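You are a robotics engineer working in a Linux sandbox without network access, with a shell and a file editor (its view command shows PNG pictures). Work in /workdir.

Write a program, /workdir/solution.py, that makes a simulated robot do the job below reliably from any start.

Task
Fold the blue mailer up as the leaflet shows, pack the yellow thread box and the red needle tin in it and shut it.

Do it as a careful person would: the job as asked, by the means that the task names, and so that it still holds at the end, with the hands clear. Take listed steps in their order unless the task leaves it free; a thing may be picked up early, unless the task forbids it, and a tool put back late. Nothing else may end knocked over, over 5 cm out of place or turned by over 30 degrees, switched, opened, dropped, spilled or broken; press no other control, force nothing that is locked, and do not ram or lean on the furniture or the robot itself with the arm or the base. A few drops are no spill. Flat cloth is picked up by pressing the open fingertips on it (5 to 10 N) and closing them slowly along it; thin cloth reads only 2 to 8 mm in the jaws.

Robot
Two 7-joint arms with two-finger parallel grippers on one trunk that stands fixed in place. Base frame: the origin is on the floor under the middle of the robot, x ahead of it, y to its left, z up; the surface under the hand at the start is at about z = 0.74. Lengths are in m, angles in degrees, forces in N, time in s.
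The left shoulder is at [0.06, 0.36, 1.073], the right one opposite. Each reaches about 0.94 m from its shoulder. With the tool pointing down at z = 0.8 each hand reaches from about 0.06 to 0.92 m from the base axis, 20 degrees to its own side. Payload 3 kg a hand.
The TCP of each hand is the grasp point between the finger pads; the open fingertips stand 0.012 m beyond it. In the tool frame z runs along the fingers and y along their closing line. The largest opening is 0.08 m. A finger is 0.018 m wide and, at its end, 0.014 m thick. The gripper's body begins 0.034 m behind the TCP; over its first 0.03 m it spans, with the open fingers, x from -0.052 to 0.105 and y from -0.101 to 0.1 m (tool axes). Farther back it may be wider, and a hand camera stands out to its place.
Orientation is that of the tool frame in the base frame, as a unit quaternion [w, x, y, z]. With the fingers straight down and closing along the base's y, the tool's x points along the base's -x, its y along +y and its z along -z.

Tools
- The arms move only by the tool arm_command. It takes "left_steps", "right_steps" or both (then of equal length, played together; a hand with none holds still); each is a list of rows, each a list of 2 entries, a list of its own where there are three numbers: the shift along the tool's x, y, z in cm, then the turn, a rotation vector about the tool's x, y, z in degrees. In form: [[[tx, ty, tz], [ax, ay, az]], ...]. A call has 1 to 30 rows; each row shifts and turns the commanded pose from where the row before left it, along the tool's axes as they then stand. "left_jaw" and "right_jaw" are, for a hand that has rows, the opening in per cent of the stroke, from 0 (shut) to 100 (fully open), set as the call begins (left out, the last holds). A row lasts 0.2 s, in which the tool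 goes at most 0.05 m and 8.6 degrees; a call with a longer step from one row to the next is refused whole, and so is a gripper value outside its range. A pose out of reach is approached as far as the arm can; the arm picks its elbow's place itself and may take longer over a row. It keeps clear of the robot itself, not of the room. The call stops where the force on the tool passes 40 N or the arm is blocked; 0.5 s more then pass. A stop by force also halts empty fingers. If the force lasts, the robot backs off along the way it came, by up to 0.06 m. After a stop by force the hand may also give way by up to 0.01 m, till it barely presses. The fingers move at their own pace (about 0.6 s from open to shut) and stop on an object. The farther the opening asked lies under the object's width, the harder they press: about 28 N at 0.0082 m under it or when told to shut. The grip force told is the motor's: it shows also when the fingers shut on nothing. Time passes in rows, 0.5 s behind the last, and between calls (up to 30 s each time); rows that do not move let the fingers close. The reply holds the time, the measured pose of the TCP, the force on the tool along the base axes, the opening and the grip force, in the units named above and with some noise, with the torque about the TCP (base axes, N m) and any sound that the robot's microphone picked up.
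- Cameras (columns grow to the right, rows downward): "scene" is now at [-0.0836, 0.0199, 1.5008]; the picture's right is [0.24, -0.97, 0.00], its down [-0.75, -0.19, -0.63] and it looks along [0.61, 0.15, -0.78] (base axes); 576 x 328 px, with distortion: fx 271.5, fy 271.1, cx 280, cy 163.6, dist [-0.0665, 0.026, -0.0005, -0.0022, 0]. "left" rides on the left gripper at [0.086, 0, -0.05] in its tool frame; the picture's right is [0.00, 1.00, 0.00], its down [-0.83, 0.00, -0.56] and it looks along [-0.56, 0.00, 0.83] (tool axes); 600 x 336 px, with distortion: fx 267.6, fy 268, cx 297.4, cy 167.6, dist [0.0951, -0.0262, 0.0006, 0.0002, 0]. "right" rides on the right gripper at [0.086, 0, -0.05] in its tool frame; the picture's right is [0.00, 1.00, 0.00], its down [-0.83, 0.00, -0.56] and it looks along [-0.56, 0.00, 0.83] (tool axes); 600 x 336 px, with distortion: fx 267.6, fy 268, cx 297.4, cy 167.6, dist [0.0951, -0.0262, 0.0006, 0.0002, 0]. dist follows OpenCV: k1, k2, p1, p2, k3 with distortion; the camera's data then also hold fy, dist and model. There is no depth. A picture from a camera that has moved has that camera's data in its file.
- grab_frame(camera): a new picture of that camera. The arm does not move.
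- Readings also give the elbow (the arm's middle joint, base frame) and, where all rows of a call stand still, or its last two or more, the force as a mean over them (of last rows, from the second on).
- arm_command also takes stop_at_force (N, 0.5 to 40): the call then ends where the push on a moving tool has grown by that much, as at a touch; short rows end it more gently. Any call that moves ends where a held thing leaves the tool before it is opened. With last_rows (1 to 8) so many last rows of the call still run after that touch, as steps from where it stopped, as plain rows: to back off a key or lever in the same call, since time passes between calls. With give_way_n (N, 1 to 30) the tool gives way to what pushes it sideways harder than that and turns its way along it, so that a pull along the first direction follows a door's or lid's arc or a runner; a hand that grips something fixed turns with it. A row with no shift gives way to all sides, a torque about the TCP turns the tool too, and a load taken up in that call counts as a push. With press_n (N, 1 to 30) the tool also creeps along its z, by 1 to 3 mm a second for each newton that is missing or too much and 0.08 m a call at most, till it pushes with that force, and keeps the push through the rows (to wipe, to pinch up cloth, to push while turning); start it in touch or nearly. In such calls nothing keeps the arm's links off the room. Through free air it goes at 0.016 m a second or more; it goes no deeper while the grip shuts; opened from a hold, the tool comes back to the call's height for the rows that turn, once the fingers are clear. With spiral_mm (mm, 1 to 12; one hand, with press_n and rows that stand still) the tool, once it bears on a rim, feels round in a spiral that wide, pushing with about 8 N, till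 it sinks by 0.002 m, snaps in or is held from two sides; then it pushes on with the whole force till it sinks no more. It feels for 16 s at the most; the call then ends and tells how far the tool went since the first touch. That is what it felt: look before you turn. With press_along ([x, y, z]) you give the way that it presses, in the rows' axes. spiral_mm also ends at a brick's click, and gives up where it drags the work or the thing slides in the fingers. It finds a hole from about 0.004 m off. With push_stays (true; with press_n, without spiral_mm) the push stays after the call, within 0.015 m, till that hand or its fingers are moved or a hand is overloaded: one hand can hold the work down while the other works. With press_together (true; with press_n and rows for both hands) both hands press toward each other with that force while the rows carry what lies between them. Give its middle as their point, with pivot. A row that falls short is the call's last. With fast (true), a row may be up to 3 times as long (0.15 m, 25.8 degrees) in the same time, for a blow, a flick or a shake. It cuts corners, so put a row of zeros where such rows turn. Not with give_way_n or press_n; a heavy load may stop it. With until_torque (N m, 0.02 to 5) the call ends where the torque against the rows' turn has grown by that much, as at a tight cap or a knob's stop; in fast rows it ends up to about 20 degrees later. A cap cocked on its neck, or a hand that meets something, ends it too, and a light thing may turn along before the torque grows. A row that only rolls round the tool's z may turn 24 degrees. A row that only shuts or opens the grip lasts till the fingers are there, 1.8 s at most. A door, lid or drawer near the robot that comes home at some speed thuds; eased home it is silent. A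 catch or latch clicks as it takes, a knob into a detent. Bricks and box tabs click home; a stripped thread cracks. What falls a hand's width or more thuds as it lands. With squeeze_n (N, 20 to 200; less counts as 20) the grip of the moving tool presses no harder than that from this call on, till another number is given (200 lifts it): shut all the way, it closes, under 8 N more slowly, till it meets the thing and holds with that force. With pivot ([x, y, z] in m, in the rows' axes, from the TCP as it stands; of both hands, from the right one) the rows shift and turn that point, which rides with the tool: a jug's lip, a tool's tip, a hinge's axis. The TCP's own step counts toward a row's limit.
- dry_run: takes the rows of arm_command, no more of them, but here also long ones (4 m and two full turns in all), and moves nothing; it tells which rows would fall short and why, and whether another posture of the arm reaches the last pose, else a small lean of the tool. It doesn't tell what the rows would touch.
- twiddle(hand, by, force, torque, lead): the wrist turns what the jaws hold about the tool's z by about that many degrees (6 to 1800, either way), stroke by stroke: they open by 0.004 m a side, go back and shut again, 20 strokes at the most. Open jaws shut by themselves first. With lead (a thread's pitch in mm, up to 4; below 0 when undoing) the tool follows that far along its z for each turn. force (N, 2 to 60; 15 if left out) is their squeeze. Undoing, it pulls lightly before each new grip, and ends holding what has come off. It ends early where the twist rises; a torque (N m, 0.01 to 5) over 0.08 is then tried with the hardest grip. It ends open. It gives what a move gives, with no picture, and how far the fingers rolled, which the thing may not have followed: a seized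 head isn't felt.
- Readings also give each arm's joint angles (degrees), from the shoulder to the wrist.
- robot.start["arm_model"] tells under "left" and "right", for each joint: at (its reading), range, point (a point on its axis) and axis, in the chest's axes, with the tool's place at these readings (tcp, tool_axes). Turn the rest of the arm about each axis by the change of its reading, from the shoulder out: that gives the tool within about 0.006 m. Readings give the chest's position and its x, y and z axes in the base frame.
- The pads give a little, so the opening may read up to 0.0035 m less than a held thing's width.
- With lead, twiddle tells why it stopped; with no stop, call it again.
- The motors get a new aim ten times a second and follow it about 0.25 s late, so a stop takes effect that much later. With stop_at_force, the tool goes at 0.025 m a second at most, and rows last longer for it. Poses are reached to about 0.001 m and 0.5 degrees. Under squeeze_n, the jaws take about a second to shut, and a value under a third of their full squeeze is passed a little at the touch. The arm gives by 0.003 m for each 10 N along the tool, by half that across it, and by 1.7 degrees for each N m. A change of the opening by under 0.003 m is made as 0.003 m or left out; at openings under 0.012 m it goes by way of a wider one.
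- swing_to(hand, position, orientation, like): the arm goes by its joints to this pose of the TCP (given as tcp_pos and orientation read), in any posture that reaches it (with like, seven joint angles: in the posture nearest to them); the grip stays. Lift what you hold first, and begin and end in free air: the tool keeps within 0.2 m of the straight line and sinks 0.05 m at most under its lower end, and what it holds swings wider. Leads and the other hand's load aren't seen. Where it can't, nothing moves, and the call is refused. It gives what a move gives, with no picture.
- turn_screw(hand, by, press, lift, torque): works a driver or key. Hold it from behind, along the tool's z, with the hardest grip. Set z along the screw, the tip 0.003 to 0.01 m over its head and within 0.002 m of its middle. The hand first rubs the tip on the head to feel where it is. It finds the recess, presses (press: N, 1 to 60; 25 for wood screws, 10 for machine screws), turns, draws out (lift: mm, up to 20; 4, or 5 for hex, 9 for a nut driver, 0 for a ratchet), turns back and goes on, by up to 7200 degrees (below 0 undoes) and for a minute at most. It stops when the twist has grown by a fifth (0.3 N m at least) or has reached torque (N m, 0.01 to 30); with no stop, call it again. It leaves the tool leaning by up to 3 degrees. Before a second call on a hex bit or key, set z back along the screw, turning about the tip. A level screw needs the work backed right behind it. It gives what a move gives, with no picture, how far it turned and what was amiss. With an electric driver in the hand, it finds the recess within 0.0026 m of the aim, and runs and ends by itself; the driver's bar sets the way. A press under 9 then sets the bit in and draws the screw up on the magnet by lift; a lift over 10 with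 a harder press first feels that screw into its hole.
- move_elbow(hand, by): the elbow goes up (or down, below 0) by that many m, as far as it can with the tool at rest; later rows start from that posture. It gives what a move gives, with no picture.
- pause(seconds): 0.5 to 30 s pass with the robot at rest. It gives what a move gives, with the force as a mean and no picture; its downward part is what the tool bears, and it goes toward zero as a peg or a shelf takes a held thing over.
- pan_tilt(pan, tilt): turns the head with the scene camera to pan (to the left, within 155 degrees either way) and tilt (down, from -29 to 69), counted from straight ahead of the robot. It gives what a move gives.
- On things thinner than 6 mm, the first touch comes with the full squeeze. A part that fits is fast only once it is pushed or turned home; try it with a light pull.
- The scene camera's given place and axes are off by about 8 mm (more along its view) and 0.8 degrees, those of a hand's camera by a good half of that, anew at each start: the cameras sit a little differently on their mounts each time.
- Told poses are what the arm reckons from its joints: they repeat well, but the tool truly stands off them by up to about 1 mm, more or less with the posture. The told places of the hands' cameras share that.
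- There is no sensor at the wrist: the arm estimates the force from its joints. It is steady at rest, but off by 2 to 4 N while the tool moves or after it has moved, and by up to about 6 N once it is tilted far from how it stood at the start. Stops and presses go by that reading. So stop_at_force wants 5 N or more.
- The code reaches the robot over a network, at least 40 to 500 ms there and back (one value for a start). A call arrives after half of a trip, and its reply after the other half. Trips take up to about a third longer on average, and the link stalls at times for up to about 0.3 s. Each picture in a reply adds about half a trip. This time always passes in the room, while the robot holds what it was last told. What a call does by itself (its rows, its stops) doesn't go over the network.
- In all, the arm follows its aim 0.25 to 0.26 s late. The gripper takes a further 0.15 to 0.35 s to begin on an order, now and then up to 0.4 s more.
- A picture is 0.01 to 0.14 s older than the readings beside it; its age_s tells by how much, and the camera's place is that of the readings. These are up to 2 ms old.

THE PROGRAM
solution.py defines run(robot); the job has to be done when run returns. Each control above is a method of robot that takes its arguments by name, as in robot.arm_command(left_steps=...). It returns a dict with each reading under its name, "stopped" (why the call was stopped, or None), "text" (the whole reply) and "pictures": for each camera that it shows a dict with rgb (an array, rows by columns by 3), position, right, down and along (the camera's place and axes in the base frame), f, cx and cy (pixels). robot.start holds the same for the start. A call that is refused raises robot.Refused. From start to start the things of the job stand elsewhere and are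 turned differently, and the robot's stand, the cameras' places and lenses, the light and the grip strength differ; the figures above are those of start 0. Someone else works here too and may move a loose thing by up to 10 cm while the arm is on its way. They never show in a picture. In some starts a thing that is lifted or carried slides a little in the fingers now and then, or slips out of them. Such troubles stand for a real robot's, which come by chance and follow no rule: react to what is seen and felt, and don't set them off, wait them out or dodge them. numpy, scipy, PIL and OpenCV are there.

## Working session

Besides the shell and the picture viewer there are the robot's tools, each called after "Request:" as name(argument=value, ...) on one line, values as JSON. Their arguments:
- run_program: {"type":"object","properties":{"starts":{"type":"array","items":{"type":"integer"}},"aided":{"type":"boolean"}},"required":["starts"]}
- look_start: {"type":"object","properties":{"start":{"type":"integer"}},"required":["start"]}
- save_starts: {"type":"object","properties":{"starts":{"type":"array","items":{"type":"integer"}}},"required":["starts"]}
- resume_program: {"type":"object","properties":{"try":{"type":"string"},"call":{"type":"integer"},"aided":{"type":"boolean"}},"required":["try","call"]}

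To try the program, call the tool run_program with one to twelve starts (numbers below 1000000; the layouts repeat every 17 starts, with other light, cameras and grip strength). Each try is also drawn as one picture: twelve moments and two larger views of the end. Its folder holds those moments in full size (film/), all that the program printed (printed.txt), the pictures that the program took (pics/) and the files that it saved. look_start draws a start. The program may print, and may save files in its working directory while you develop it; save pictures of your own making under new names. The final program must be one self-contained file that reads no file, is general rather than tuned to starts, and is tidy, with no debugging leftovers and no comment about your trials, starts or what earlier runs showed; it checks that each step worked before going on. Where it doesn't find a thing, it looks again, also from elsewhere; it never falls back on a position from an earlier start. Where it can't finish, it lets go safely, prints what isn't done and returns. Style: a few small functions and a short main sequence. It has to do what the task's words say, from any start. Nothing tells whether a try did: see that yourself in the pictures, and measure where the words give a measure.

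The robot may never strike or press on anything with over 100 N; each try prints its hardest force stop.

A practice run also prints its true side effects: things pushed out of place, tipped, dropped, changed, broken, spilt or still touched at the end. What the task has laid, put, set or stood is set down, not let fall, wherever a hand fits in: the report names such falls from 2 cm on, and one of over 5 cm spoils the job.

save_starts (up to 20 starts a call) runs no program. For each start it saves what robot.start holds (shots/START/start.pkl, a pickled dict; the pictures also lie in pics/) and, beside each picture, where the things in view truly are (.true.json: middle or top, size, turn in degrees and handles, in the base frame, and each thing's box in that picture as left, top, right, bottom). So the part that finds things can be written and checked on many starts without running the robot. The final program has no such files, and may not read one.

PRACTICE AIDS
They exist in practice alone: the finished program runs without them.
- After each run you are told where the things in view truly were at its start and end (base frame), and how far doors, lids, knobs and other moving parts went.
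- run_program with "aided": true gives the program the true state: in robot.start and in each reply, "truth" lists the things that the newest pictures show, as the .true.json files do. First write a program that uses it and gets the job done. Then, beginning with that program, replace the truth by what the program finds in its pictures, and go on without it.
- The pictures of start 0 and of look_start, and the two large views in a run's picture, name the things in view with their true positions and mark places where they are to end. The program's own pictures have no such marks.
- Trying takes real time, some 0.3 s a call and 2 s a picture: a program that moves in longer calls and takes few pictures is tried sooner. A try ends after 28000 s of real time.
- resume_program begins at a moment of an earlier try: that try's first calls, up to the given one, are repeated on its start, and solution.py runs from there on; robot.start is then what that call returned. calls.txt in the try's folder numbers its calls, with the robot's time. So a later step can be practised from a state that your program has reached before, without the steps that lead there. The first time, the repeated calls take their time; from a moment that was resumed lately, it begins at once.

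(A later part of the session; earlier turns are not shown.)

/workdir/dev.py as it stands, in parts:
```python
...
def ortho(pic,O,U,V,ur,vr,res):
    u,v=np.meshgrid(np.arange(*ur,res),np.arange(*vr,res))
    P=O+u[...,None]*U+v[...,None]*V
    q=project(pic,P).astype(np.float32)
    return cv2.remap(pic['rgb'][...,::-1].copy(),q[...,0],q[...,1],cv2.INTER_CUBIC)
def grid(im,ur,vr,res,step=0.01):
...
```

Request:
run_program(starts=[0], aided=true)

```text
start 0: the program ran to its end; ended at 42 s after 34 calls; force stops 2, the hardest at 52 N; side effects: none; picture: runs/004_start0/film.png
truly, at the start (base frame, m): blue mailer middle [0.584, -0.115, 0.741], turned 123.0 degrees; yellow thread box middle [0.546, 0.38, 0.754], turned 68.0 degrees; blue mailer inside top [0.581, -0.117, 0.743], turned 123.0 degrees; red needle tin middle [0.631, 0.351, 0.753], turned 75.0 degrees; mailer leaflet middle [0.344, 0.28, 0.873], turned 90.0 degrees; blue mailer left front ear middle [0.728, -0.166, 0.741], turned to -0.0 degrees (shut 90.0, open 0.0); blue mailer left outer wall middle [0.656, -0.223, 0.741], turned to 0.0 degrees (shut 90.0, open 0.0); blue mailer left wall top middle [0.675, -0.252, 0.741], turned to 0.0 degrees (shut 90.0, open 0.0); blue mailer front wall middle [0.662, -0.064, 0.741], turned to 0.0 degrees (shut 90.0, open 0.0); blue mailer left inner wall middle [0.694, -0.281, 0.741], turned to 0.0 degrees (shut 90.0, open 0.0); blue mailer left back ear middle [0.575, -0.268, 0.741], turned to 0.0 degrees (shut 90.0, open 0.0); posting tray middle [0.588, 0.366, 0.746], turned 71.0 degrees; blue mailer back wall middle [0.506, -0.166, 0.741], turned to -0.0 degrees (shut 90.0, open 0.0); blue mailer right front ear middle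 [0.593, 0.038, 0.741], turned to -0.0 degrees (shut 90.0, open 0.0); blue mailer right outer wall middle [0.512, -0.006, 0.741], turned to 0.0 degrees (shut 90.0, open 0.0); blue mailer left lid wing middle [0.49, -0.309, 0.741], turned to 0.0 degrees (shut 90.0, open 0.0)
truly, at the end (base frame, m): blue mailer middle [0.584, -0.115, 0.741], turned 123.0 degrees; yellow thread box middle [0.546, 0.38, 0.754], turned 68.0 degrees; blue mailer inside top [0.581, -0.117, 0.743], turned 123.0 degrees; red needle tin middle [0.631, 0.351, 0.753], turned 75.0 degrees; blue mailer front wall middle [0.662, -0.064, 0.741], turned to 0.0 degrees (shut 90.0, open 0.0); blue mailer right front ear middle [0.593, 0.038, 0.741], turned to -0.0 degrees (shut 90.0, open 0.0); blue mailer right outer wall middle [0.512, -0.006, 0.741], turned to 0.0 degrees (shut 90.0, open 0.0); blue mailer right wall top middle [0.493, 0.023, 0.741], turned to 0.0 degrees (shut 90.0, open 0.0); blue mailer back wall middle [0.506, -0.166, 0.741], turned to -0.0 degrees (shut 90.0, open 0.0); blue mailer left front ear middle [0.728, -0.166, 0.741], turned to -0.0 degrees (shut 90.0, open 0.0); blue mailer left outer wall middle [0.656, -0.223, 0.741], turned to 0.0 degrees (shut 90.0, open 0.0); blue mailer right back ear middle [0.44, -0.063, 0.741], turned to 0.0 degrees (shut 90.0, open 0.0); blue mailer right inner wall middle [0.474, 0.051, 0.741], turned to 0.0 degrees (shut 90.0, open 0.0); blue mailer left wall top middle [0.675, -0.252, 0.741], turned to 0.0 degrees (shut 90.0, open 0.0); blue mailer left back ear middle [0.575, -0.268, 0.741], turned to 0.0 degrees (shut 90.0, open 0.0); blue mailer left inner wall middle [0.694, -0.281, 0.741], turned to 0.0 degrees (shut 90.0, open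 0.0)
truly, parts that move: blue mailer left front ear turns from 90 (shut) to 0 (open) degrees: -0 at the start, -0 to -0 on the way, -0 at the end; blue mailer left outer wall turns from 90 (shut) to 0 (open) degrees: 0 at the start, 0 to 0 on the way, 0 at the end; blue mailer left wall top turns from 90 (shut) to 0 (open) degrees: 0 at the start, 0 to 0 on the way, 0 at the end; blue mailer front wall turns from 90 (shut) to 0 (open) degrees: 0 at the start, 0 to 0 on the way, 0 at the end; blue mailer left inner wall turns from 90 (shut) to 0 (open) degrees: 0 at the start, 0 to 0 on the way, 0 at the end; blue mailer left back ear turns from 90 (shut) to 0 (open) degrees: 0 at the start, 0 to 0 on the way, 0 at the end; blue mailer back wall turns from 90 (shut) to 0 (open) degrees: -0 at the start, -0 to -0 on the way, -0 at the end; blue mailer right front ear turns from 90 (shut) to 0 (open) degrees: -0 at the start, -0 to -0 on the way, -0 at the end
, 3.0] [15.4, 16.7, 5.5, 115.4, -2.2, 47.9, 22.1] []
left -> [0.62 0.2  1.1 ] at [0.6199, 0.2001, 1.1006] None [-1.5, 0.0, 1.6] [-1.3, 5.1, 2.6, 116.5, 60.4, 71.6, -116.3] []
left -> [0.62   0.0105 1.0333] at [0.6201, 0.0095, 1.0332] None [-1.2, -0.3, 1.6] [10.9, 16.6, 13.0, 112.2, 69.3, 50.5, -114.1] []
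right -> [ 0.62 -0.15  0.95] at [0.6206, -0.1501, 0.9497] None [1.3, 0.8, 2.2] [15.3, 16.8, 5.5, 115.2, -2.1, 48.1, 21.9] []
[0.6206, -0.1501, 0.9497] [0.0, 0.0, 1.0, 0.0] 0.0801
right -> [ 0.62 -0.15  0.95] at [0.6197, -0.1503, 0.9501] None [-0.8, 1.8, 1.5] [10.0, 16.9, 11.1, 115.3, -4.3, 48.3, -21.7] []
[0.6197, -0.1503, 0.9501] [-0.001, -0.384, 0.924, 0.0] 0.0801
right -> [ 0.62 -0.15  0.95] at [0.6198, -0.1503, 0.9505] None [1.0, 1.9, 1.5] [4.6, 17.2, 16.7, 115.3, -6.8, 48.4, -64.8] []
[0.6198, -0.1503, 0.9505] [0.0, -0.706, 0.708, -0.001] 0.0801
right -> [ 0.62 -0.15  0.95] at [0.6206, -0.1494, 0.9496] None [0.6, 1.2, 1.3] [4.5, 17.4, 16.8, 115.2, -6.4, 48.2, -65.0] []
[0.6206, -0.1494, 0.9496] [0.001, -0.707, 0.708, 0.001] 0.0
right -> [ 0.62 -0.15  0.95] at [0.6197, -0.1496, 0.9497] None [1.4, 1.0, 1.5] [4.5, 17.3, 16.8, 115.4, -6.3, 48.1, -65.1] []
[0.6197, -0.1496, 0.9497] [0.001, -0.707, 0.708, 0.001] 0.024
right -> [ 0.62 -0.15  0.95] at [0.6201, -0.1502, 0.95] None [0.8, 1.5, 1.5] [25.6, 16.6, -5.3, 115.3, 2.0, 48.1, 109.2] []
[0.6201, -0.1502, 0.95] [0.0, 0.707, 0.707, 0.0] 0.024
right -> [ 0.62 -0.15  0.95] at [0.62, -0.1497, 0.95] None [-0.1, 1.2, 1.5] [20.3, 16.6, 0.3, 115.4, -0.1, 48.0, 65.2] []
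[0.62, -0.1497, 0.95] [0.0, 0.379, 0.925, 0.0] 0.024
right -> [ 0.62 -0.15  0.95] at [0.6201, -0.1496, 0.9505] None [0.5, 0.3, 1.9] [15.0, 16.7, 5.8, 115.3, -2.2, 48.1, 22.0] []
[0.6201, -0.1496, 0.9505] [0.0, -0.001, 1.0, 0.0] 0.0
right -> [ 0.62 -0.03  0.98] at [0.6161, -0.0698, 0.9668] stopped in row 11 (left hand): the force on the tool passed its limit at 51 N (the readings are from after the stop) (hand on the other arm); the commanded pose is now the measured one [0.0, 0.5, 1.4] [26.9, 18.5, 0.5, 110.4, 1.4, 48.4, 88.9] []
[0.6161, -0.0698, 0.9668] [0.004, 0.519, 0.854, 0.025] 0.0
right -> [ 0.62 -0.03  0.98] at [0.6136, -0.0544, 0.9698] stopped in row 4 (left hand): the force on the tool passed its limit at 52 N (the readings are from after the stop) (hand on the other arm); the commanded pose is now the measured one [-0.2, 2.2, 0.2] [29.6, 18.5, -0.9, 110.1, 1.3, 47.5, 103.2] []
[0.6136, -0.0544, 0.9698] [0.008, 0.61, 0.792, 0.032] 0.0399
```

```bash
cd /workdir; python3 - <<'E'
import cv2,numpy as np
d='/workdir/runs/004_start0/'
ims=[cv2.imread(d+f'hand_{k}.png')[::-1,::-1] for k in range(10)]+[cv2.imread(d+'own.png'),cv2.resize(cv2.imread(d+'sc.png'),(600,336))]
cv2.imwrite('/workdir/pics/a.png',np.vstack([np.hstack(ims[i:i+3]) for i in (0,3,6,9)]))
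E
```

```text
(no output)
```

View /workdir/pics/a.png

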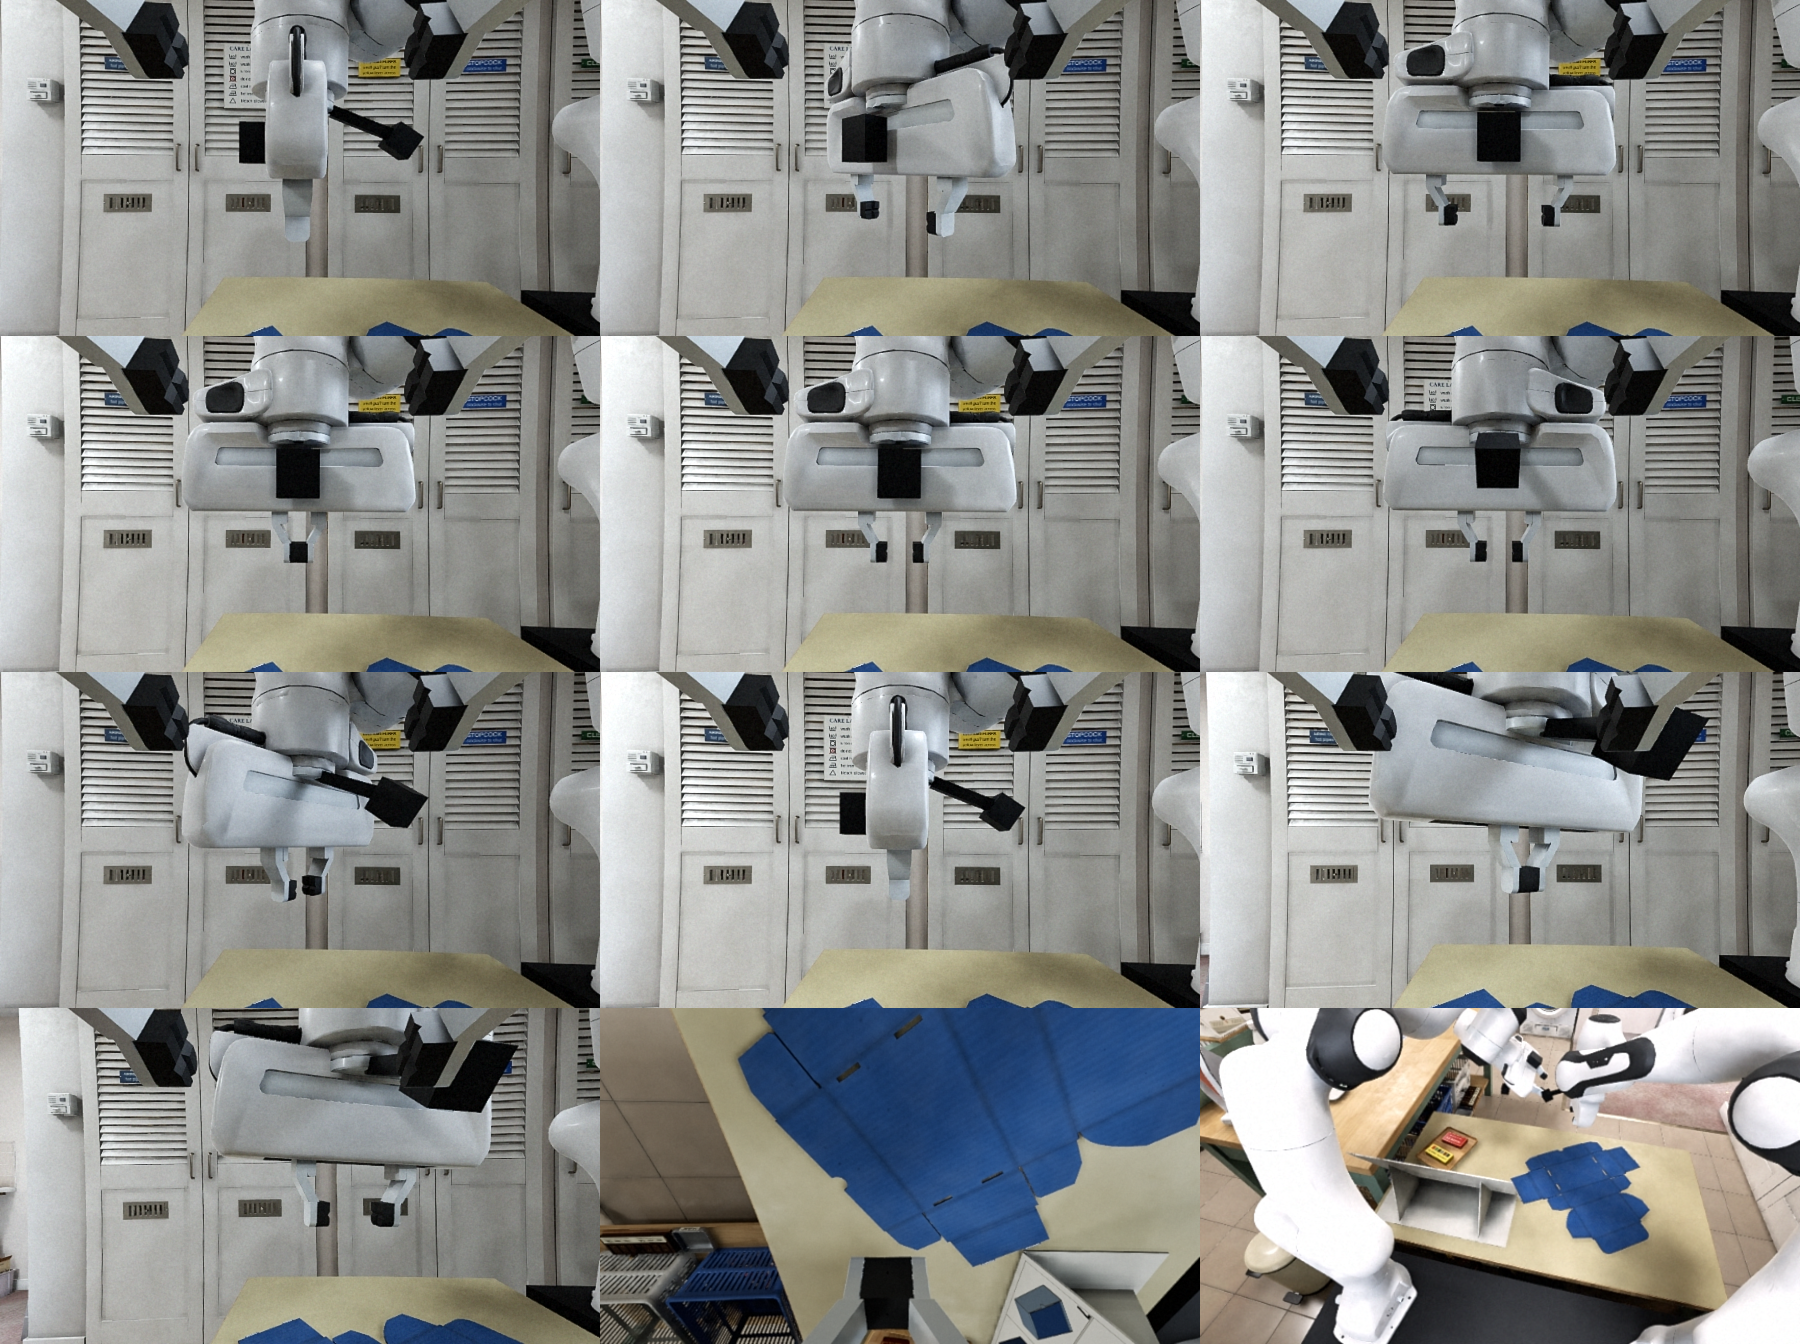

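```bash
cd /workdir; python3 - <<'E'
from dev import *
d='runs/004_start0/'
O=np.array([0.62,-0.15,0.95])
out=[]
for k,(ur,vr,res) in [(7,((-0.13,0.13),(-0.17,0.03),0.0003)),(4,((-0.13,0.13),(-0.17,0.03),0.0003))]:
    p=pickle.load(open(d+f'hand_{k}.pkl','rb'))
    im=ortho(p,O,np.array([-1.,0,0]),np.array([0,0,-1.]),ur,vr,res)
    out.append(grid(im,ur,vr,res))
top=np.hstack(out);out=[]
for k in (7,3,4):
    ur,vr,res=(-0.035,0.035),(-0.05,0.02),0.000121
    p=pickle.load(open(d+f'hand_{k}.pkl','rb'))
    im=ortho(p,O+[0,0.009,0],np.array([-1.,0,0]),np.array([0,0,-1.]),ur,vr,res)
    out.append(grid(im,ur,vr,res,0.005))
bot=np.hstack(out); w=min(top.shape[1],bot.shape[1])
cv2.imwrite('pics/a.png',np.vstack([top[:,:w],bot[:,:w]]))
E
```

```text
(no output)
```

View /workdir/pics/a.png

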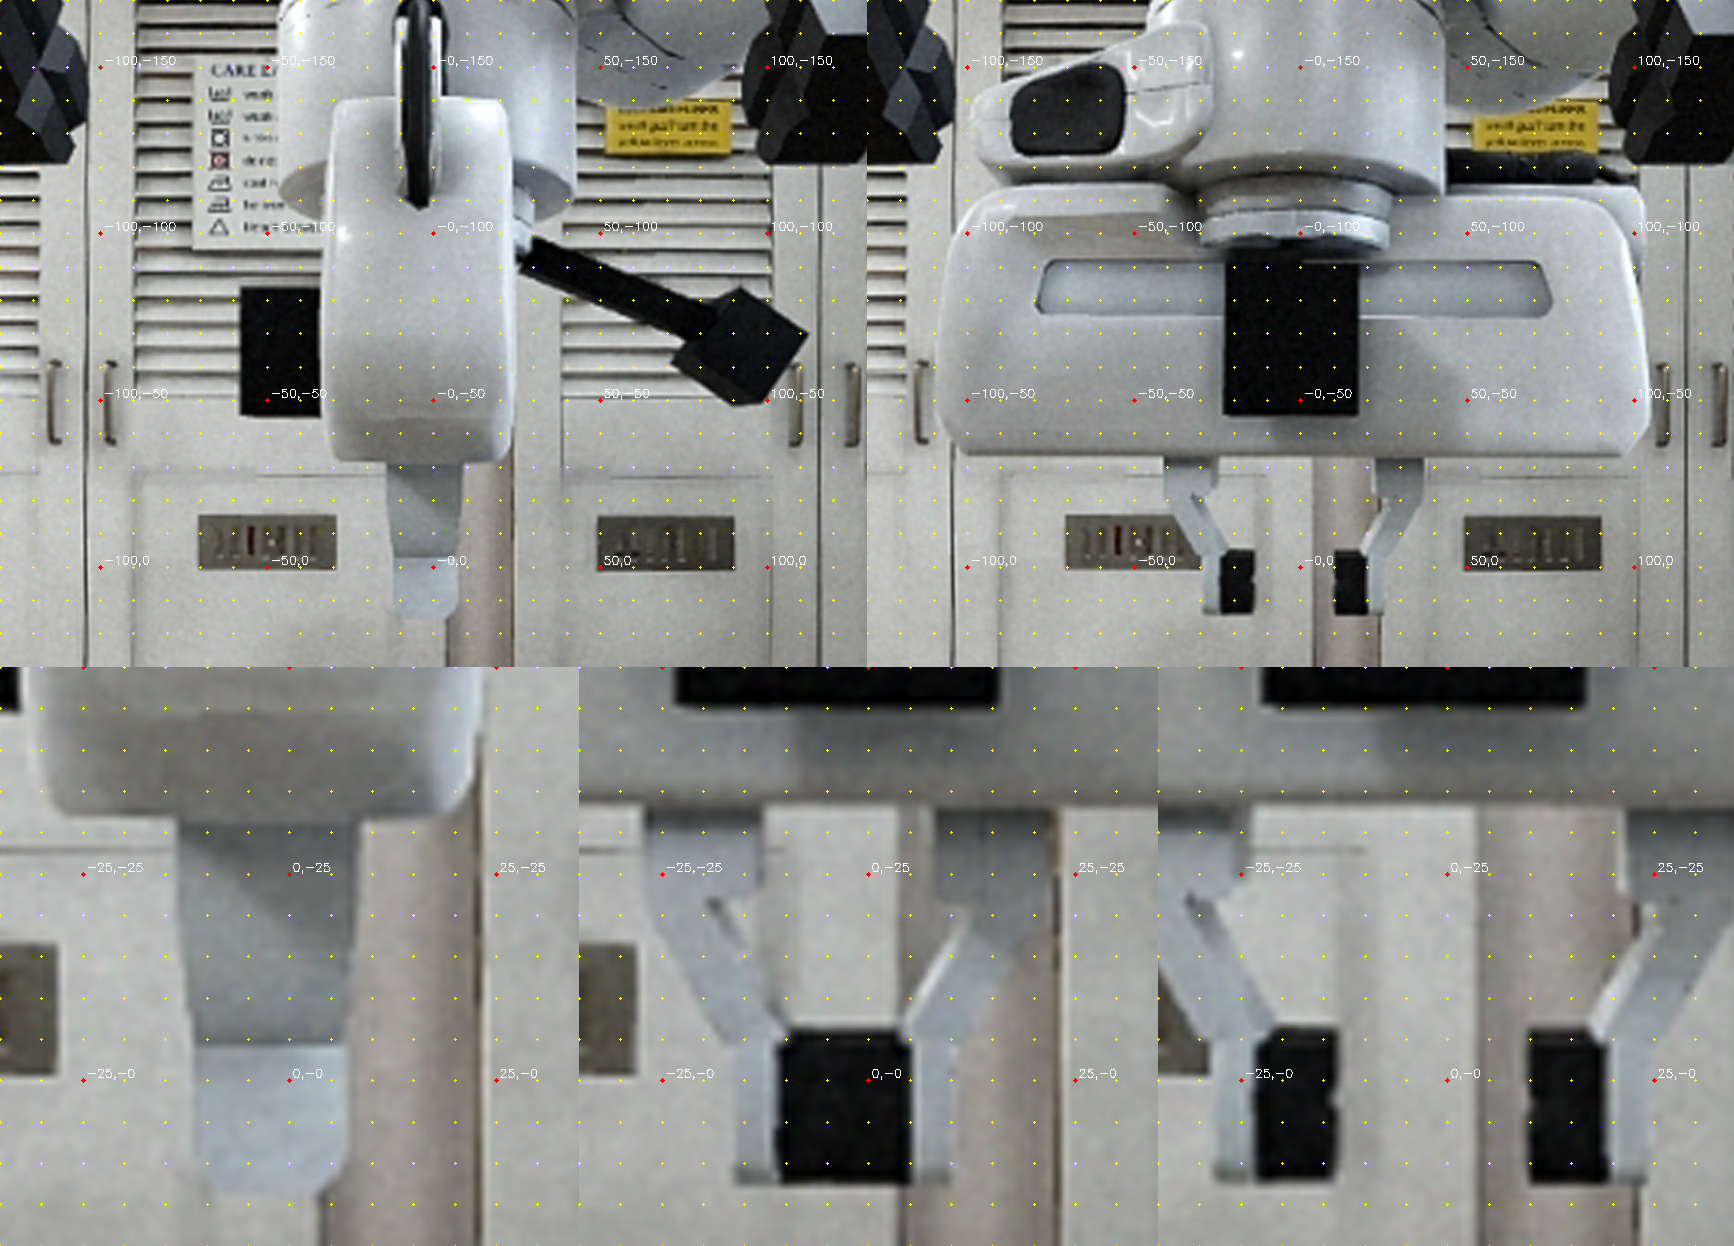

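```bash
cd /workdir; cat > lib1.py <<'E'
import numpy as np, cv2, pickle, json
from scipy.spatial.transform import Rotation as Rot
np.set_printoptions(precision=1,suppress=True,linewidth=200)
def quat_R(q): return Rot.from_quat([q[1],q[2],q[3],q[0]]).as_matrix()
def rot(ax,deg): return Rot.from_euler(ax,deg,degrees=True).as_matrix()
DOWN=np.diag([-1.,1,-1])
HANDS=('left','right')
LOG=open('log.txt','w')
def log(*a): print(*a,file=LOG,flush=True)
def ori(yaw=0,lean=0,toward=0):
    """tool down, yawed; the hand's body leans by `lean` toward azimuth `toward`"""
    return rot('z',toward)@rot('y',lean)@rot('z',yaw-toward)@DOWN
SHORT={'front wall':'F','back wall':'B','lid':'Lid','tuck flap':'Tuck','left front ear':'fe-','right front ear':'fe+','left back ear':'be-','right back ear':'be+','left outer wall':'O-','right outer wall':'O+','left wall top':'T-','right wall top':'T+','left inner wall':'I-','right inner wall':'I+','left lid wing':'W-','right lid wing':'W+'}
class Rig:
    def __init__(s,robot):
        s.r=robot; s.last=robot.start; s.n=0
        if 'left_tcp_pos' not in s.last: s.last=robot.pause(seconds=0.5)
        s.cmd={h:s.meas(h) for h in HANDS}
        s.O=np.zeros(3); s.F=np.eye(3)
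    def meas(s,h): return np.array(s.last[h+'_tcp_pos']),quat_R(s.last[h+'_orientation'])
    def frame(s,truth):
        m=[t for t in truth if t['name']=='blue mailer'][0]
        ax=[np.degrees(np.arctan2(t['axis'][1],t['axis'][0])) for t in truth if t['name']=='blue mailer back wall']
        s.O=np.array([m['centre'][0],m['centre'][1],0.74]); s.F=rot('z',m['yaw']-90)
    def world(s,p,R,pt=(0,0,12)):
        Rw=s.F@R; return s.O+s.F@np.array(p,float)/1000-Rw@np.array(pt,float)/1000,Rw
    def tip(s,h):
        p,R=s.meas(h); return s.F.T@(p+R@[0,0,0.012]-s.O)*1000
    def move(s,left=None,right=None,v=40,w=8,tag='',**kw):
        """left/right: lists of (tip mm, R[, tool point]) in the work frame, played together"""
        ways={h:[s.world(*q) for q in x] for h,x in (('left',left),('right',right)) if x}
        n=max(len(x) for x in ways.values())
        cur={h:s.cmd[h] for h in ways}; seq={h:[] for h in ways}
        for i in range(n):
            tgt={h:x[min(i,len(x)-1)] for h,x in ways.items()}
            rv={h:Rot.from_matrix(cur[h][1].T@tgt[h][1]).as_rotvec() for h in ways}
            k=int(max(max(1,np.ceil(np.linalg.norm(tgt[h][0]-cur[h][0])*1000/v),np.ceil(np.degrees(np.linalg.norm(rv[h]))/w)) for h in ways))
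            for h in ways:
                for j in range(1,k+1):
                    seq[h].append((cur[h][0]+(tgt[h][0]-cur[h][0])*j/k,cur[h][1]@Rot.from_rotvec(rv[h]*j/k).as_matrix()))
            cur=tgt
        N=len(next(iter(seq.values())))
        for i in range(0,N,30):
            a={}
            for h in ways:
                rows=[]; p,R=s.cmd[h]
                for q,Q in seq[h][i:i+30]:
                    rows.append([(R.T@(q-p)*100).tolist(),np.degrees(Rot.from_matrix(R.T@Q).as_rotvec()).tolist()]); p,R=q,Q
                a[h+'_steps']=rows; s.cmd[h]=(p,R)
            s.last=s.r.arm_command(**a,**kw); s.n+=1
            if s.last['stopped']:
                log('   STOP',s.last['stopped'])
                for h in ways: s.cmd[h]=s.meas(h)
                break
        s.report(tag,ways)
        return s.last
    def report(s,tag,ways=HANDS):
        o=f'{s.n:3d} {tag:10s}'
        for h in HANDS:
            e=s.F.T@(s.meas(h)[0]-s.cmd[h][0])*1000
            o+=f" {h[0].upper()} {s.tip(h)} e{e} f{s.F.T@np.array(s.last[h+'_wrist_force'])} g{s.last[h+'_finger_gap']*1000:.1f}"
        extra=[l for l in s.last['text'].split('\n') if 'sound' in l.lower() or 'heard' in l.lower() or 'short' in l.lower()]
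        log(o,*extra)
    def here(s,h):
        p,R=s.cmd[h]; return s.F.T@(p+R@[0,0,0.012]-s.O)*1000,s.F.T@R
    def shot(s,*cams,name=None):
        for c in cams:
            r=s.r.grab_frame(camera=c); s.n+=1; p=r['pictures'][c]
            cv2.imwrite(f's{s.n:03d}_{c}.png',p['rgb'][...,::-1])
        s.truth=r.get('truth')
        if s.truth:
            ang={SHORT[t['name'][12:]]:t['now'] for t in s.truth if 'now' in t and t['name'][12:] in SHORT}
            m=[t for t in s.truth if t['name']=='blue mailer']
            pose=(s.F.T@(np.array(m[0]['centre'])-s.O)*1000,round(m[0]['yaw']-90-np.degrees(np.arctan2(s.F[1,0],s.F[0,0])),1),m[0]['tilt']) if m else ''
            log(f'{s.n:3d}   TRUE',*pose,' '.join(f'{k}={ang[k]:.0f}' for k in SHORT.values() if k in ang))
        return r
E
cat > exp.py <<'E'
def run(robot):
    g=Rig(robot); g.frame(robot.start['truth'])
    RL=ori(-45,25,135)
    RR=ori(90)
    g.move(left=[((-20,70,200),RL)],right=[((135,-60,200),RR)],left_jaw=0,right_jaw=0,tag='over')
    g.move(left=[((-20,70,20),RL)],right=[((145,-60,20),RR)],tag='down')
    for z in (8,6,4,2):
        g.move(left=[((-20,70,z),RL)],tag=f'Lz{z}')
    for z in (3,1,0,-1,0):
        g.move(right=[((145,-60,z),RR)],tag=f'Rz{z}')
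    for u in (139,138,137,136,135):
        g.move(right=[((u,-60,0),RR)],tag=f'Ru{u}')
    g.shot('scene','left','right')
    r=60.5
    def arc(a): return ((61.5+r*np.cos(np.radians(a))+13.5,-60,r*np.sin(np.radians(a))),RR)
    for a in (10,20,30,45):
        g.move(right=[arc(b) for b in np.linspace(a-10,a,4)[1:]],tag=f'arc{a}')
        g.shot('scene')
    g.move(right=[((160,-60,45),RR)],tag='off'); g.shot('scene')
    for a in (60,90,110,130):
        h=25 if a>60 else 15
        u=61.5+(h+0)/np.tan(np.radians(a))+1.5+13.5
        g.move(right=[((160,-60,h),RR)],tag='')
        g.move(right=[((u,-60,h),RR)],v=10,tag=f'push{a}'); g.shot('scene')
        g.move(right=[((160,-60,h),RR)],tag='off'); g.shot('scene')
        if a==90: break
    robot.pause(seconds=10); g.shot('scene','left','right')
E
cat > sheet.py <<'E'
import sys,glob,cv2,numpy as np,os
def last(): return sorted(glob.glob('/workdir/runs/*'))[-1]
if __name__=='__main__':
    d=sorted(glob.glob(f'/workdir/runs/{sys.argv[1]}*'))[0] if sys.argv[1]!='-' else last()
    cols=int(sys.argv[2]); sc=float(sys.argv[3]); fs=[]
    for pat in sys.argv[4:]: fs+=sorted(glob.glob(f'{d}/{pat}'))
    ims=[]
    for f in fs:
        im=cv2.resize(cv2.imread(f),(int(600*sc),int(336*sc)),interpolation=cv2.INTER_CUBIC if sc>1 else cv2.INTER_AREA)
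        cv2.putText(im,os.path.basename(f)[:-4],(4,16),0,0.55,(0,0,255),2); ims.append(im)
    while len(ims)%cols: ims.append(np.zeros_like(ims[0]))
    cv2.imwrite('/workdir/pics/a.png',np.vstack([np.hstack(ims[i:i+cols]) for i in range(0,len(ims),cols)]))
E
cat lib1.py exp.py > solution.py
```

```text
(no output)
```

Request:
run_program(starts=[8], aided=true)

```text
start 8: the program ran to its end; ended at 46 s after 43 calls; force stops 0; side effects: mend box is still touched; picture: runs/005_start8/film.png
truly, at the start (base frame, m): blue mailer middle [0.589, -0.159, 0.741], turned 85.0 degrees; yellow thread box middle [0.545, 0.286, 0.754], turned 113.0 degrees; blue mailer inside top [0.585, -0.159, 0.743], turned 85.0 degrees; red needle tin middle [0.626, 0.325, 0.753], turned 120.0 degrees; mailer leaflet middle [0.328, 0.241, 0.873], turned 93.0 degrees; blue mailer front wall middle [0.681, -0.166, 0.741], turned to 0.0 degrees (shut 90.0, open 0.0); blue mailer back wall middle [0.496, -0.152, 0.741], turned to -0.0 degrees (shut 90.0, open 0.0); blue mailer left outer wall middle [0.578, -0.289, 0.741], turned to 0.0 degrees (shut 90.0, open 0.0); blue mailer left front ear middle [0.67, -0.288, 0.741], turned to -0.0 degrees (shut 90.0, open 0.0); blue mailer right outer wall middle [0.599, -0.029, 0.741], turned to 0.0 degrees (shut 90.0, open 0.0); blue mailer left wall top middle [0.576, -0.323, 0.741], turned to 0.0 degrees (shut 90.0, open 0.0); blue mailer left back ear middle [0.488, -0.274, 0.741], turned to 0.0 degrees (shut 90.0, open 0.0); posting tray middle [0.586, 0.305, 0.746], turned 116.0 degrees; blue mailer right front ear middle [0.69, -0.044, 0.741], turned to -0.0 degrees (shut 90.0, open 0.0); blue mailer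 right back ear middle [0.507, -0.03, 0.741], turned to 0.0 degrees (shut 90.0, open 0.0); blue mailer right wall top middle [0.602, 0.005, 0.741], turned to 0.0 degrees (shut 90.0, open 0.0)
truly, at the end (base frame, m): blue mailer middle [0.587, -0.16, 0.741], turned 84.0 degrees; yellow thread box middle [0.545, 0.286, 0.754], turned 113.0 degrees; blue mailer inside top [0.583, -0.16, 0.743], turned 84.0 degrees; red needle tin middle [0.626, 0.325, 0.753], turned 120.0 degrees; blue mailer right outer wall middle [0.6, -0.031, 0.742], turned to 0.5 degrees (shut 90.0, open 0.0); blue mailer right back ear middle [0.508, -0.029, 0.742], turned to 0.5 degrees (shut 90.0, open 0.0); blue mailer front wall middle [0.679, -0.169, 0.742], turned to 0.0 degrees (shut 90.0, open 0.0); blue mailer left front ear middle [0.666, -0.291, 0.742], turned to 0.3 degrees (shut 90.0, open 0.0); blue mailer back wall middle [0.494, -0.15, 0.741], turned to 0.0 degrees (shut 90.0, open 0.0); blue mailer right front ear middle [0.691, -0.048, 0.742], turned to 0.0 degrees (shut 90.0, open 0.0); blue mailer right lid wing middle [0.414, -0.031, 0.742], turned to 0.5 degrees (shut 90.0, open 0.0); blue mailer lid middle [0.404, -0.141, 0.741], turned to 0.0 degrees (shut 90.0, open 0.0); blue mailer left outer wall middle [0.574, -0.289, 0.742], turned to 0.1 degrees (shut 90.0, open 0.0); blue mailer left wall top middle [0.57, -0.324, 0.742], turned to -0.0 degrees (shut 90.0, open 0.0); blue mailer left back ear middle [0.483, -0.272, 0.742], turned to 0.0 degrees (shut 90.0, open 0.0); blue mailer left inner wall middle [0.567, -0.358, 0.742], turned to -0.0 degrees (shut 90.0, open 0.0)
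truly, parts that move: blue mailer front wall turns from 90 (shut) to 0 (open) degrees: 0 at the start, 0 to 7.3 on the way, 0 at the end; blue mailer back wall turns from 90 (shut) to 0 (open) degrees: -0 at the start, -0 to -0 on the way, 0 at the end; blue mailer left outer wall turns from 90 (shut) to 0 (open) degrees: 0 at the start, 0 to 0.1 on the way, 0.1 at the end; blue mailer left front ear turns from 90 (shut) to 0 (open) degrees: -0 at the start, -0 to 0.3 on the way, 0.3 at the end; blue mailer right outer wall turns from 90 (shut) to 0 (open) degrees: 0 at the start, 0 to 0.5 on the way, 0.5 at the end; blue mailer left wall top turns from 90 (shut) to 0 (open) degrees: 0 at the start, 0 to 0 on the way, -0 at the end; blue mailer left back ear turns from 90 (shut) to 0 (open) degrees: 0 at the start, 0 to 0 on the way, 0 at the end; blue mailer right front ear turns from 90 (shut) to 0 (open) degrees: -0 at the start, -0 to -0 on the way, 0 at the end
```

```bash
cd /workdir; cat $(ls -d runs/* | tail -1)/log.txt
```

```text
  1 over       L [-19.8  70.3 199. ] e[ 0.3  0.3 -1. ] f[-0.1 -1.5  1.1] g0.0 R [134.9 -59.6 199.1] e[-0.1  0.4 -0.9] f[ 1.2  0.9 -1.3] g0.0
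  2 down       L [-20.2  70.3  19.7] e[-0.2  0.3 -0.3] f[-0.5 -1.5  2.2] g0.0 R [145.9 -59.1  20.1] e[0.9 0.9 0.1] f[-0.3 -1.   0.6] g0.0
  3 Lz8        L [-19.7  70.2   7.6] e[ 0.3  0.2 -0.4] f[-0.3 -0.8  2. ] g0.0 R [145.5 -59.7  19.8] e[ 0.5  0.4 -0.2] f[-0.  -0.7  0. ] g0.0
  4 Lz6        L [-19.6  70.2   6.7] e[0.4 0.2 0.7] f[ 0.2 -0.8  4.6] g0.0 R [145.5 -59.7  19.7] e[ 0.5  0.4 -0.3] f[-0.  -0.7  0. ] g0.0
  5 Lz4        L [-19.6  70.2   6.6] e[0.4 0.2 2.6] f[-1.1  0.2  8.2] g0.0 R [145.4 -59.7  19.9] e[ 0.4  0.3 -0.1] f[-0.  -0.7  0. ] g0.0
  6 Lz2        L [-19.6  70.2   6.5] e[0.4 0.2 4.5] f[-2.2  0.9 11.7] g0.0 R [145.4 -59.7  20. ] e[0.4 0.3 0. ] f[-0.  -0.7  0. ] g0.0
  7 Rz3        L [-19.6  70.2   6.5] e[0.4 0.2 4.5] f[-2.8  1.3 12.6] g0.0 R [144.8 -59.4   3.5] e[-0.2  0.6  0.5] f[ 0.5  1.  -0.9] g0.0
  8 Rz1        L [-19.6  70.2   6.5] e[0.4 0.2 4.5] f[-2.8  1.2 12.3] g0.0 R [145.5 -59.2   1. ] e[0.5 0.9 0. ] f[ 0.3  1.  -0.9] g0.0
  9 Rz0        L [-19.6  70.2   6.5] e[0.4 0.2 4.5] f[-2.4  1.1 12. ] g0.0 R [145.3 -59.2   0.7] e[0.3 0.8 0.7] f[0.6 0.9 0.8] g0.0
 10 Rz-1       L [-19.6  70.2   6.5] e[0.4 0.2 4.5] f[-2.2  1.  11.7] g0.0 R [145.3 -59.2   0.7] e[0.3 0.8 1.7] f[-0.3  0.4  3.3] g0.0
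 11 Rz0        L [-19.6  70.2   6.5] e[0.4 0.2 4.5] f[-2.4  0.9 11.9] g0.0 R [145.3 -59.2   0.7] e[0.3 0.8 0.7] f[0.8 0.7 1.6] g0.0
 12 Ru139      L [-19.6  70.2   6.5] e[0.4 0.2 4.5] f[-2.5  1.1 11.9] g0.0 R [139.5 -59.6   0.6] e[0.5 0.4 0.6] f[2.7 1.4 0.7] g0.0
 13 Ru138      L [-19.5  70.2   6.5] e[0.5 0.2 4.5] f[-2.3  1.  11.8] g0.0 R [138.9 -59.6   0.7] e[0.9 0.5 0.7] f[2.9 1.2 1.3] g0.0
 14 Ru137      L [-19.5  70.2   6.5] e[0.5 0.2 4.5] f[-2.6  1.  12.1] g0.0 R [137.9 -59.8   0.6] e[0.9 0.3 0.6] f[4.8 1.2 1.5] g0.0
 15 Ru136      L [-19.6  70.2   6.5] e[0.4 0.2 4.5] f[-2.6  1.2 12. ] g0.0 R [137.4 -60.3   0.5] e[ 1.4 -0.3  0.5] f[ 6.9 -0.4  1.1] g0.0
 16 Ru135      L [-19.7  70.2   6.5] e[0.3 0.2 4.5] f[-2.9  1.2 12. ] g0.0 R [136.8 -60.8   0.6] e[ 1.8 -0.7  0.6] f[ 6.9 -0.8  1.3] g0.0
 19   TRUE [-1.  -0.1  1. ] 0.0 0 F=-0 B=0 Lid=0 fe-=0 fe+=0 be-=0 be+=0 O-=0 O+=0 T-=-0 I-=-0 W+=0
 20 arc10      L [-19.9  69.9   6.5] e[ 0.1 -0.1  4.5] f[-3.1  1.1 12.1] g0.0 R [135.2 -61.8   9. ] e[ 0.6 -1.8 -1.5] f[ 5.4 -2.2 -2.3] g0.0
 21   TRUE [-1.9 -1.2  2. ] 0.0 0 F=7 B=-0 Lid=0 fe-=0 fe+=0 be-=0 be+=0 O-=0 O+=0 T-=-0 I-=-0 W+=0
 22 arc20      L [-19.9  69.8   6.5] e[ 0.1 -0.2  4.5] f[-2.8  0.4 11.9] g0.0 R [131.8 -59.7  20.7] e[-0.1  0.4  0. ] f[-0.2  1.3 -2.3] g0.0
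 23   TRUE [-1.9 -1.2  1. ] -1.0 0 F=0 B=0 Lid=-0 fe-=0 fe+=0 be-=0 be+=0 O-=0 O+=0 T-=-0 I-=-0 W+=0
 24 arc30      L [-19.8  69.7   6.5] e[ 0.1 -0.3  4.5] f[-2.9  0.3 12. ] g0.0 R [127.3 -59.1  30.1] e[-0.1  1.  -0.1] f[-1.  -0.6 -0.8] g0.0
 25   TRUE [-1.9 -1.2  1. ] -1.0 0 F=0 B=0 Lid=-0 fe-=0 fe+=0 be-=0 be+=0 O-=0 O+=0 T-=-0 I-=-0 W+=0
 26 arc45      L [-19.8  69.7   6.5] e[ 0.1 -0.3  4.5] f[-3.   0.6 11.9] g0.0 R [117.6 -59.7  42.8] e[-0.2  0.3  0. ] f[-0.5  1.  -1.8] g0.0
 27   TRUE [-1.9 -1.2  1. ] -1.0 0 F=0 B=0 Lid=-0 fe-=0 fe+=0 be-=0 be+=0 O-=0 O+=0 T-=-0 I-=-0 W+=0
 28 off        L [-19.7  69.8   6.5] e[ 0.2 -0.2  4.5] f[-3.5  0.5 12.5] g0.0 R [160.2 -60.   45.9] e[0.2 0.  0.9] f[1.1 2.4 1.3] g0.0
 29   TRUE [-1.9 -1.2  1. ] -1.0 0 F=0 B=0 Lid=-0 fe-=0 fe+=0 be-=0 be+=0 O-=0 O+=0 T-=-0 I-=-0 W+=0
 30            L [-19.7  69.8   6.5] e[ 0.2 -0.2  4.5] f[-2.1 -0.4 11. ] g0.0 R [159.7 -59.1  14.6] e[-0.3  0.9 -0.4] f[ 0.5  1.2 -0.2] g0.0
 31 push60     L [-19.7  69.8   6.5] e[ 0.2 -0.2  4.5] f[-2.9  0.3 12.3] g0.0 R [ 84.5 -59.2  15.6] e[-0.7  0.8  0.6] f[ 0.9  2.4 -1.1] g0.0
 32   TRUE [-1.9 -1.2  1. ] -1.0 0 F=0 B=0 Lid=-0 fe-=0 fe+=0 be-=0 be+=0 O-=0 O+=0 T-=-0 I-=-0 W+=0
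 33 off        L [-19.7  69.8   6.5] e[ 0.2 -0.2  4.5] f[-3.3 -0.2 12.3] g0.0 R [159.2 -59.4  14.8] e[-0.7  0.7 -0.2] f[-0.6  0.9 -1.3] g0.0
 34   TRUE [-1.9 -1.2  1. ] -1.0 0 F=0 B=0 Lid=0 fe-=0 fe+=0 be-=0 be+=0 O-=0 O+=0 T-=-0 I-=-0 W+=0
 35            L [-19.7  69.8   6.5] e[ 0.2 -0.2  4.5] f[-1.9 -0.4 10.9] g0.0 R [159.7 -59.4  24.6] e[-0.3  0.6 -0.4] f[-0.5  1.3 -1.6] g0.0
 36 push90     L [-19.6  69.8   6.5] e[ 0.3 -0.2  4.5] f[-2.1  0.1 11.3] g0.0 R [ 75.9 -59.7  24.7] e[-0.6  0.4 -0.3] f[ 0.8  1.  -1.1] g0.0
 37   TRUE [-1.9 -1.2  1. ] -1.0 0 F=0 B=0 Lid=0 fe-=0 fe+=0 be-=0 be+=0 O-=0 O+=0 T-=-0 I-=-0 W+=0
 38 off        L [-19.6  69.8   6.5] e[ 0.3 -0.2  4.5] f[-2.8  0.1 12.3] g0.0 R [159.3 -59.6  24.8] e[-0.7  0.5 -0.2] f[-1.   0.6 -0.7] g0.0
 39   TRUE [-1.9 -1.2  1. ] -1.0 0 F=0 B=0 Lid=0 fe-=0 fe+=0 be-=0 be+=0 O-=0 O+=0 T-=-0 I-=-0 W+=0
 42   TRUE [-1.9 -1.2  1. ] -1.0 0 F=0 B=0 Lid=0 fe-=0 fe+=0 be-=0 be+=0 O-=0 O+=0 T-=-0 I-=-0 W+=0
```

```bash
cd /workdir; cat > exp.py <<'E'
def run(robot):
    g=Rig(robot); g.frame(robot.start['truth'])
    RL=ori(-45,25,135)
    RR=ori(90)
    V=-25
    g.move(left=[((-45,V,200),RL)],right=[((145,V,200),RR)],left_jaw=0,right_jaw=0,tag='over')
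    g.move(left=[((-45,V,20),RL)],right=[((145,V,20),RR)],tag='down')
    g.move(left=[((-45,V,0),RL)],right=[((145,V,0),RR)],v=8,tag='down')
    g.move(right=[((135,V,0),RR)],v=4,tag='in')
    r=60
    def arc(a): return ((61.5+r*np.cos(np.radians(a))+13.5,V,r*np.sin(np.radians(a))),RR)
    for a in (10,20,30,40):
        g.move(right=[arc(b) for b in np.linspace(a-10,a,4)[1:]],tag=f'arc{a}')
        g.shot('scene')
    g.move(right=[((160,V,45),RR)],tag='off'); g.shot('scene')
    g.move(right=[((145,V,0),RR)],v=8,tag='down')
    g.move(right=[((135,V,0),RR)],v=4,tag='in')
    g.move(right=[arc(b) for b in np.linspace(0,40,11)[1:]]+[((118,V,30),RR),((105,V,25),RR)],tag=f'arc')
    g.shot('scene')
    for a in (60,90):
        h=25
        u=61.5+(h+0)/np.tan(np.radians(a))+1.5+13.5
        g.move(right=[((u,V,h),RR)],v=10,tag=f'push{a}'); g.shot('scene')
        g.move(right=[((125,V,10),RR)],tag='off'); g.shot('scene')
    robot.pause(seconds=10); g.shot('scene','left','right')
E
cat lib1.py exp.py > solution.py
```

```text
(no output)
```

Request:
run_program(starts=[8], aided=true)

```text
start 8: the program ran to its end; ended at 40 s after 30 calls; force stops 1, the hardest at 40 N; side effects: mend box is still touched; picture: runs/006_start8/film.png
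truly, at the start (base frame, m): blue mailer middle [0.589, -0.159, 0.741], turned 85.0 degrees; yellow thread box middle [0.545, 0.286, 0.754], turned 113.0 degrees; blue mailer inside top [0.585, -0.159, 0.743], turned 85.0 degrees; red needle tin middle [0.626, 0.325, 0.753], turned 120.0 degrees; mailer leaflet middle [0.328, 0.241, 0.873], turned 93.0 degrees; blue mailer front wall middle [0.681, -0.166, 0.741], turned to 0.0 degrees (shut 90.0, open 0.0); blue mailer back wall middle [0.496, -0.152, 0.741], turned to -0.0 degrees (shut 90.0, open 0.0); blue mailer left outer wall middle [0.578, -0.289, 0.741], turned to 0.0 degrees (shut 90.0, open 0.0); blue mailer left front ear middle [0.67, -0.288, 0.741], turned to -0.0 degrees (shut 90.0, open 0.0); blue mailer right outer wall middle [0.599, -0.029, 0.741], turned to 0.0 degrees (shut 90.0, open 0.0); blue mailer left wall top middle [0.576, -0.323, 0.741], turned to 0.0 degrees (shut 90.0, open 0.0); blue mailer left back ear middle [0.488, -0.274, 0.741], turned to 0.0 degrees (shut 90.0, open 0.0); posting tray middle [0.586, 0.305, 0.746], turned 116.0 degrees; blue mailer right front ear middle [0.69, -0.044, 0.741], turned to -0.0 degrees (shut 90.0, open 0.0); blue mailer right back ear middle [0.507, -0.03, 0.741], turned to 0.0 degrees (shut 90.0, open 0.0); blue mailer right wall top middle [0.602, 0.005, 0.741], turned to 0.0 degrees (shut 90.0, open 0.0)
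truly, at the end (base frame, m): blue mailer middle [0.537, -0.156, 0.742], turned 84.0 degrees; yellow thread box middle [0.545, 0.286, 0.754], turned 113.0 degrees; blue mailer inside top [0.533, -0.156, 0.743], turned 84.0 degrees; blue mailer front wall middle [0.628, -0.165, 0.751], turned to 17.0 degrees (shut 90.0, open 0.0); blue mailer back wall middle [0.445, -0.147, 0.742], turned to -0.0 degrees (shut 90.0, open 0.0); blue mailer left outer wall middle [0.524, -0.286, 0.742], turned to 0.0 degrees (shut 90.0, open 0.0); blue mailer left front ear middle [0.615, -0.287, 0.75], turned to -0.0 degrees (shut 90.0, open 0.0); blue mailer left back ear middle [0.434, -0.269, 0.742], turned to 0.1 degrees (shut 90.0, open 0.0); blue mailer left wall top middle [0.521, -0.32, 0.742], turned to -0.0 degrees (shut 90.0, open 0.0); blue mailer right outer wall middle [0.55, -0.027, 0.742], turned to 0.0 degrees (shut 90.0, open 0.0); blue mailer right back ear middle [0.458, -0.025, 0.742], turned to 0.1 degrees (shut 90.0, open 0.0); blue mailer left inner wall middle [0.517, -0.354, 0.742], turned to -0.0 degrees (shut 90.0, open 0.0); blue mailer lid middle [0.354, -0.138, 0.741], turned to 0.0 degrees (shut 90.0, open 0.0); blue mailer left lid wing middle [0.342, -0.247, 0.742], turned to 0.0 degrees (shut 90.0, open 0.0); blue mailer right inner wall middle [0.557, 0.042, 0.742], turned to -0.0 degrees (shut 90.0, open 0.0); blue mailer right lid wing middle [0.364, -0.028, 0.742], turned to 0.0 degrees (shut 90.0, open 0.0)
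truly, parts that move: blue mailer front wall turns from 90 (shut) to 0 (open) degrees: 0 at the start, 0 to 34.5 on the way, 17 at the end; blue mailer back wall turns from 90 (shut) to 0 (open) degrees: -0 at the start, -0 to 5.5 on the way, -0 at the end; blue mailer left outer wall turns from 90 (shut) to 0 (open) degrees: 0 at the start, 0 to 1 on the way, 0 at the end; blue mailer left front ear turns from 90 (shut) to 0 (open) degrees: -0 at the start, -0 to -0 on the way, -0 at the end; blue mailer right outer wall turns from 90 (shut) to 0 (open) degrees: 0 at the start, 0 to 1 on the way, 0 at the end; blue mailer left wall top turns from 90 (shut) to 0 (open) degrees: 0 at the start, 0 to 0 on the way, -0 at the end; blue mailer left back ear turns from 90 (shut) to 0 (open) degrees: 0 at the start, 0 to 0.1 on the way, 0.1 at the end; blue mailer right front ear turns from 90 (shut) to 0 (open) degrees: -0 at the start, -0 to -0 on the way, -0 at the end
```

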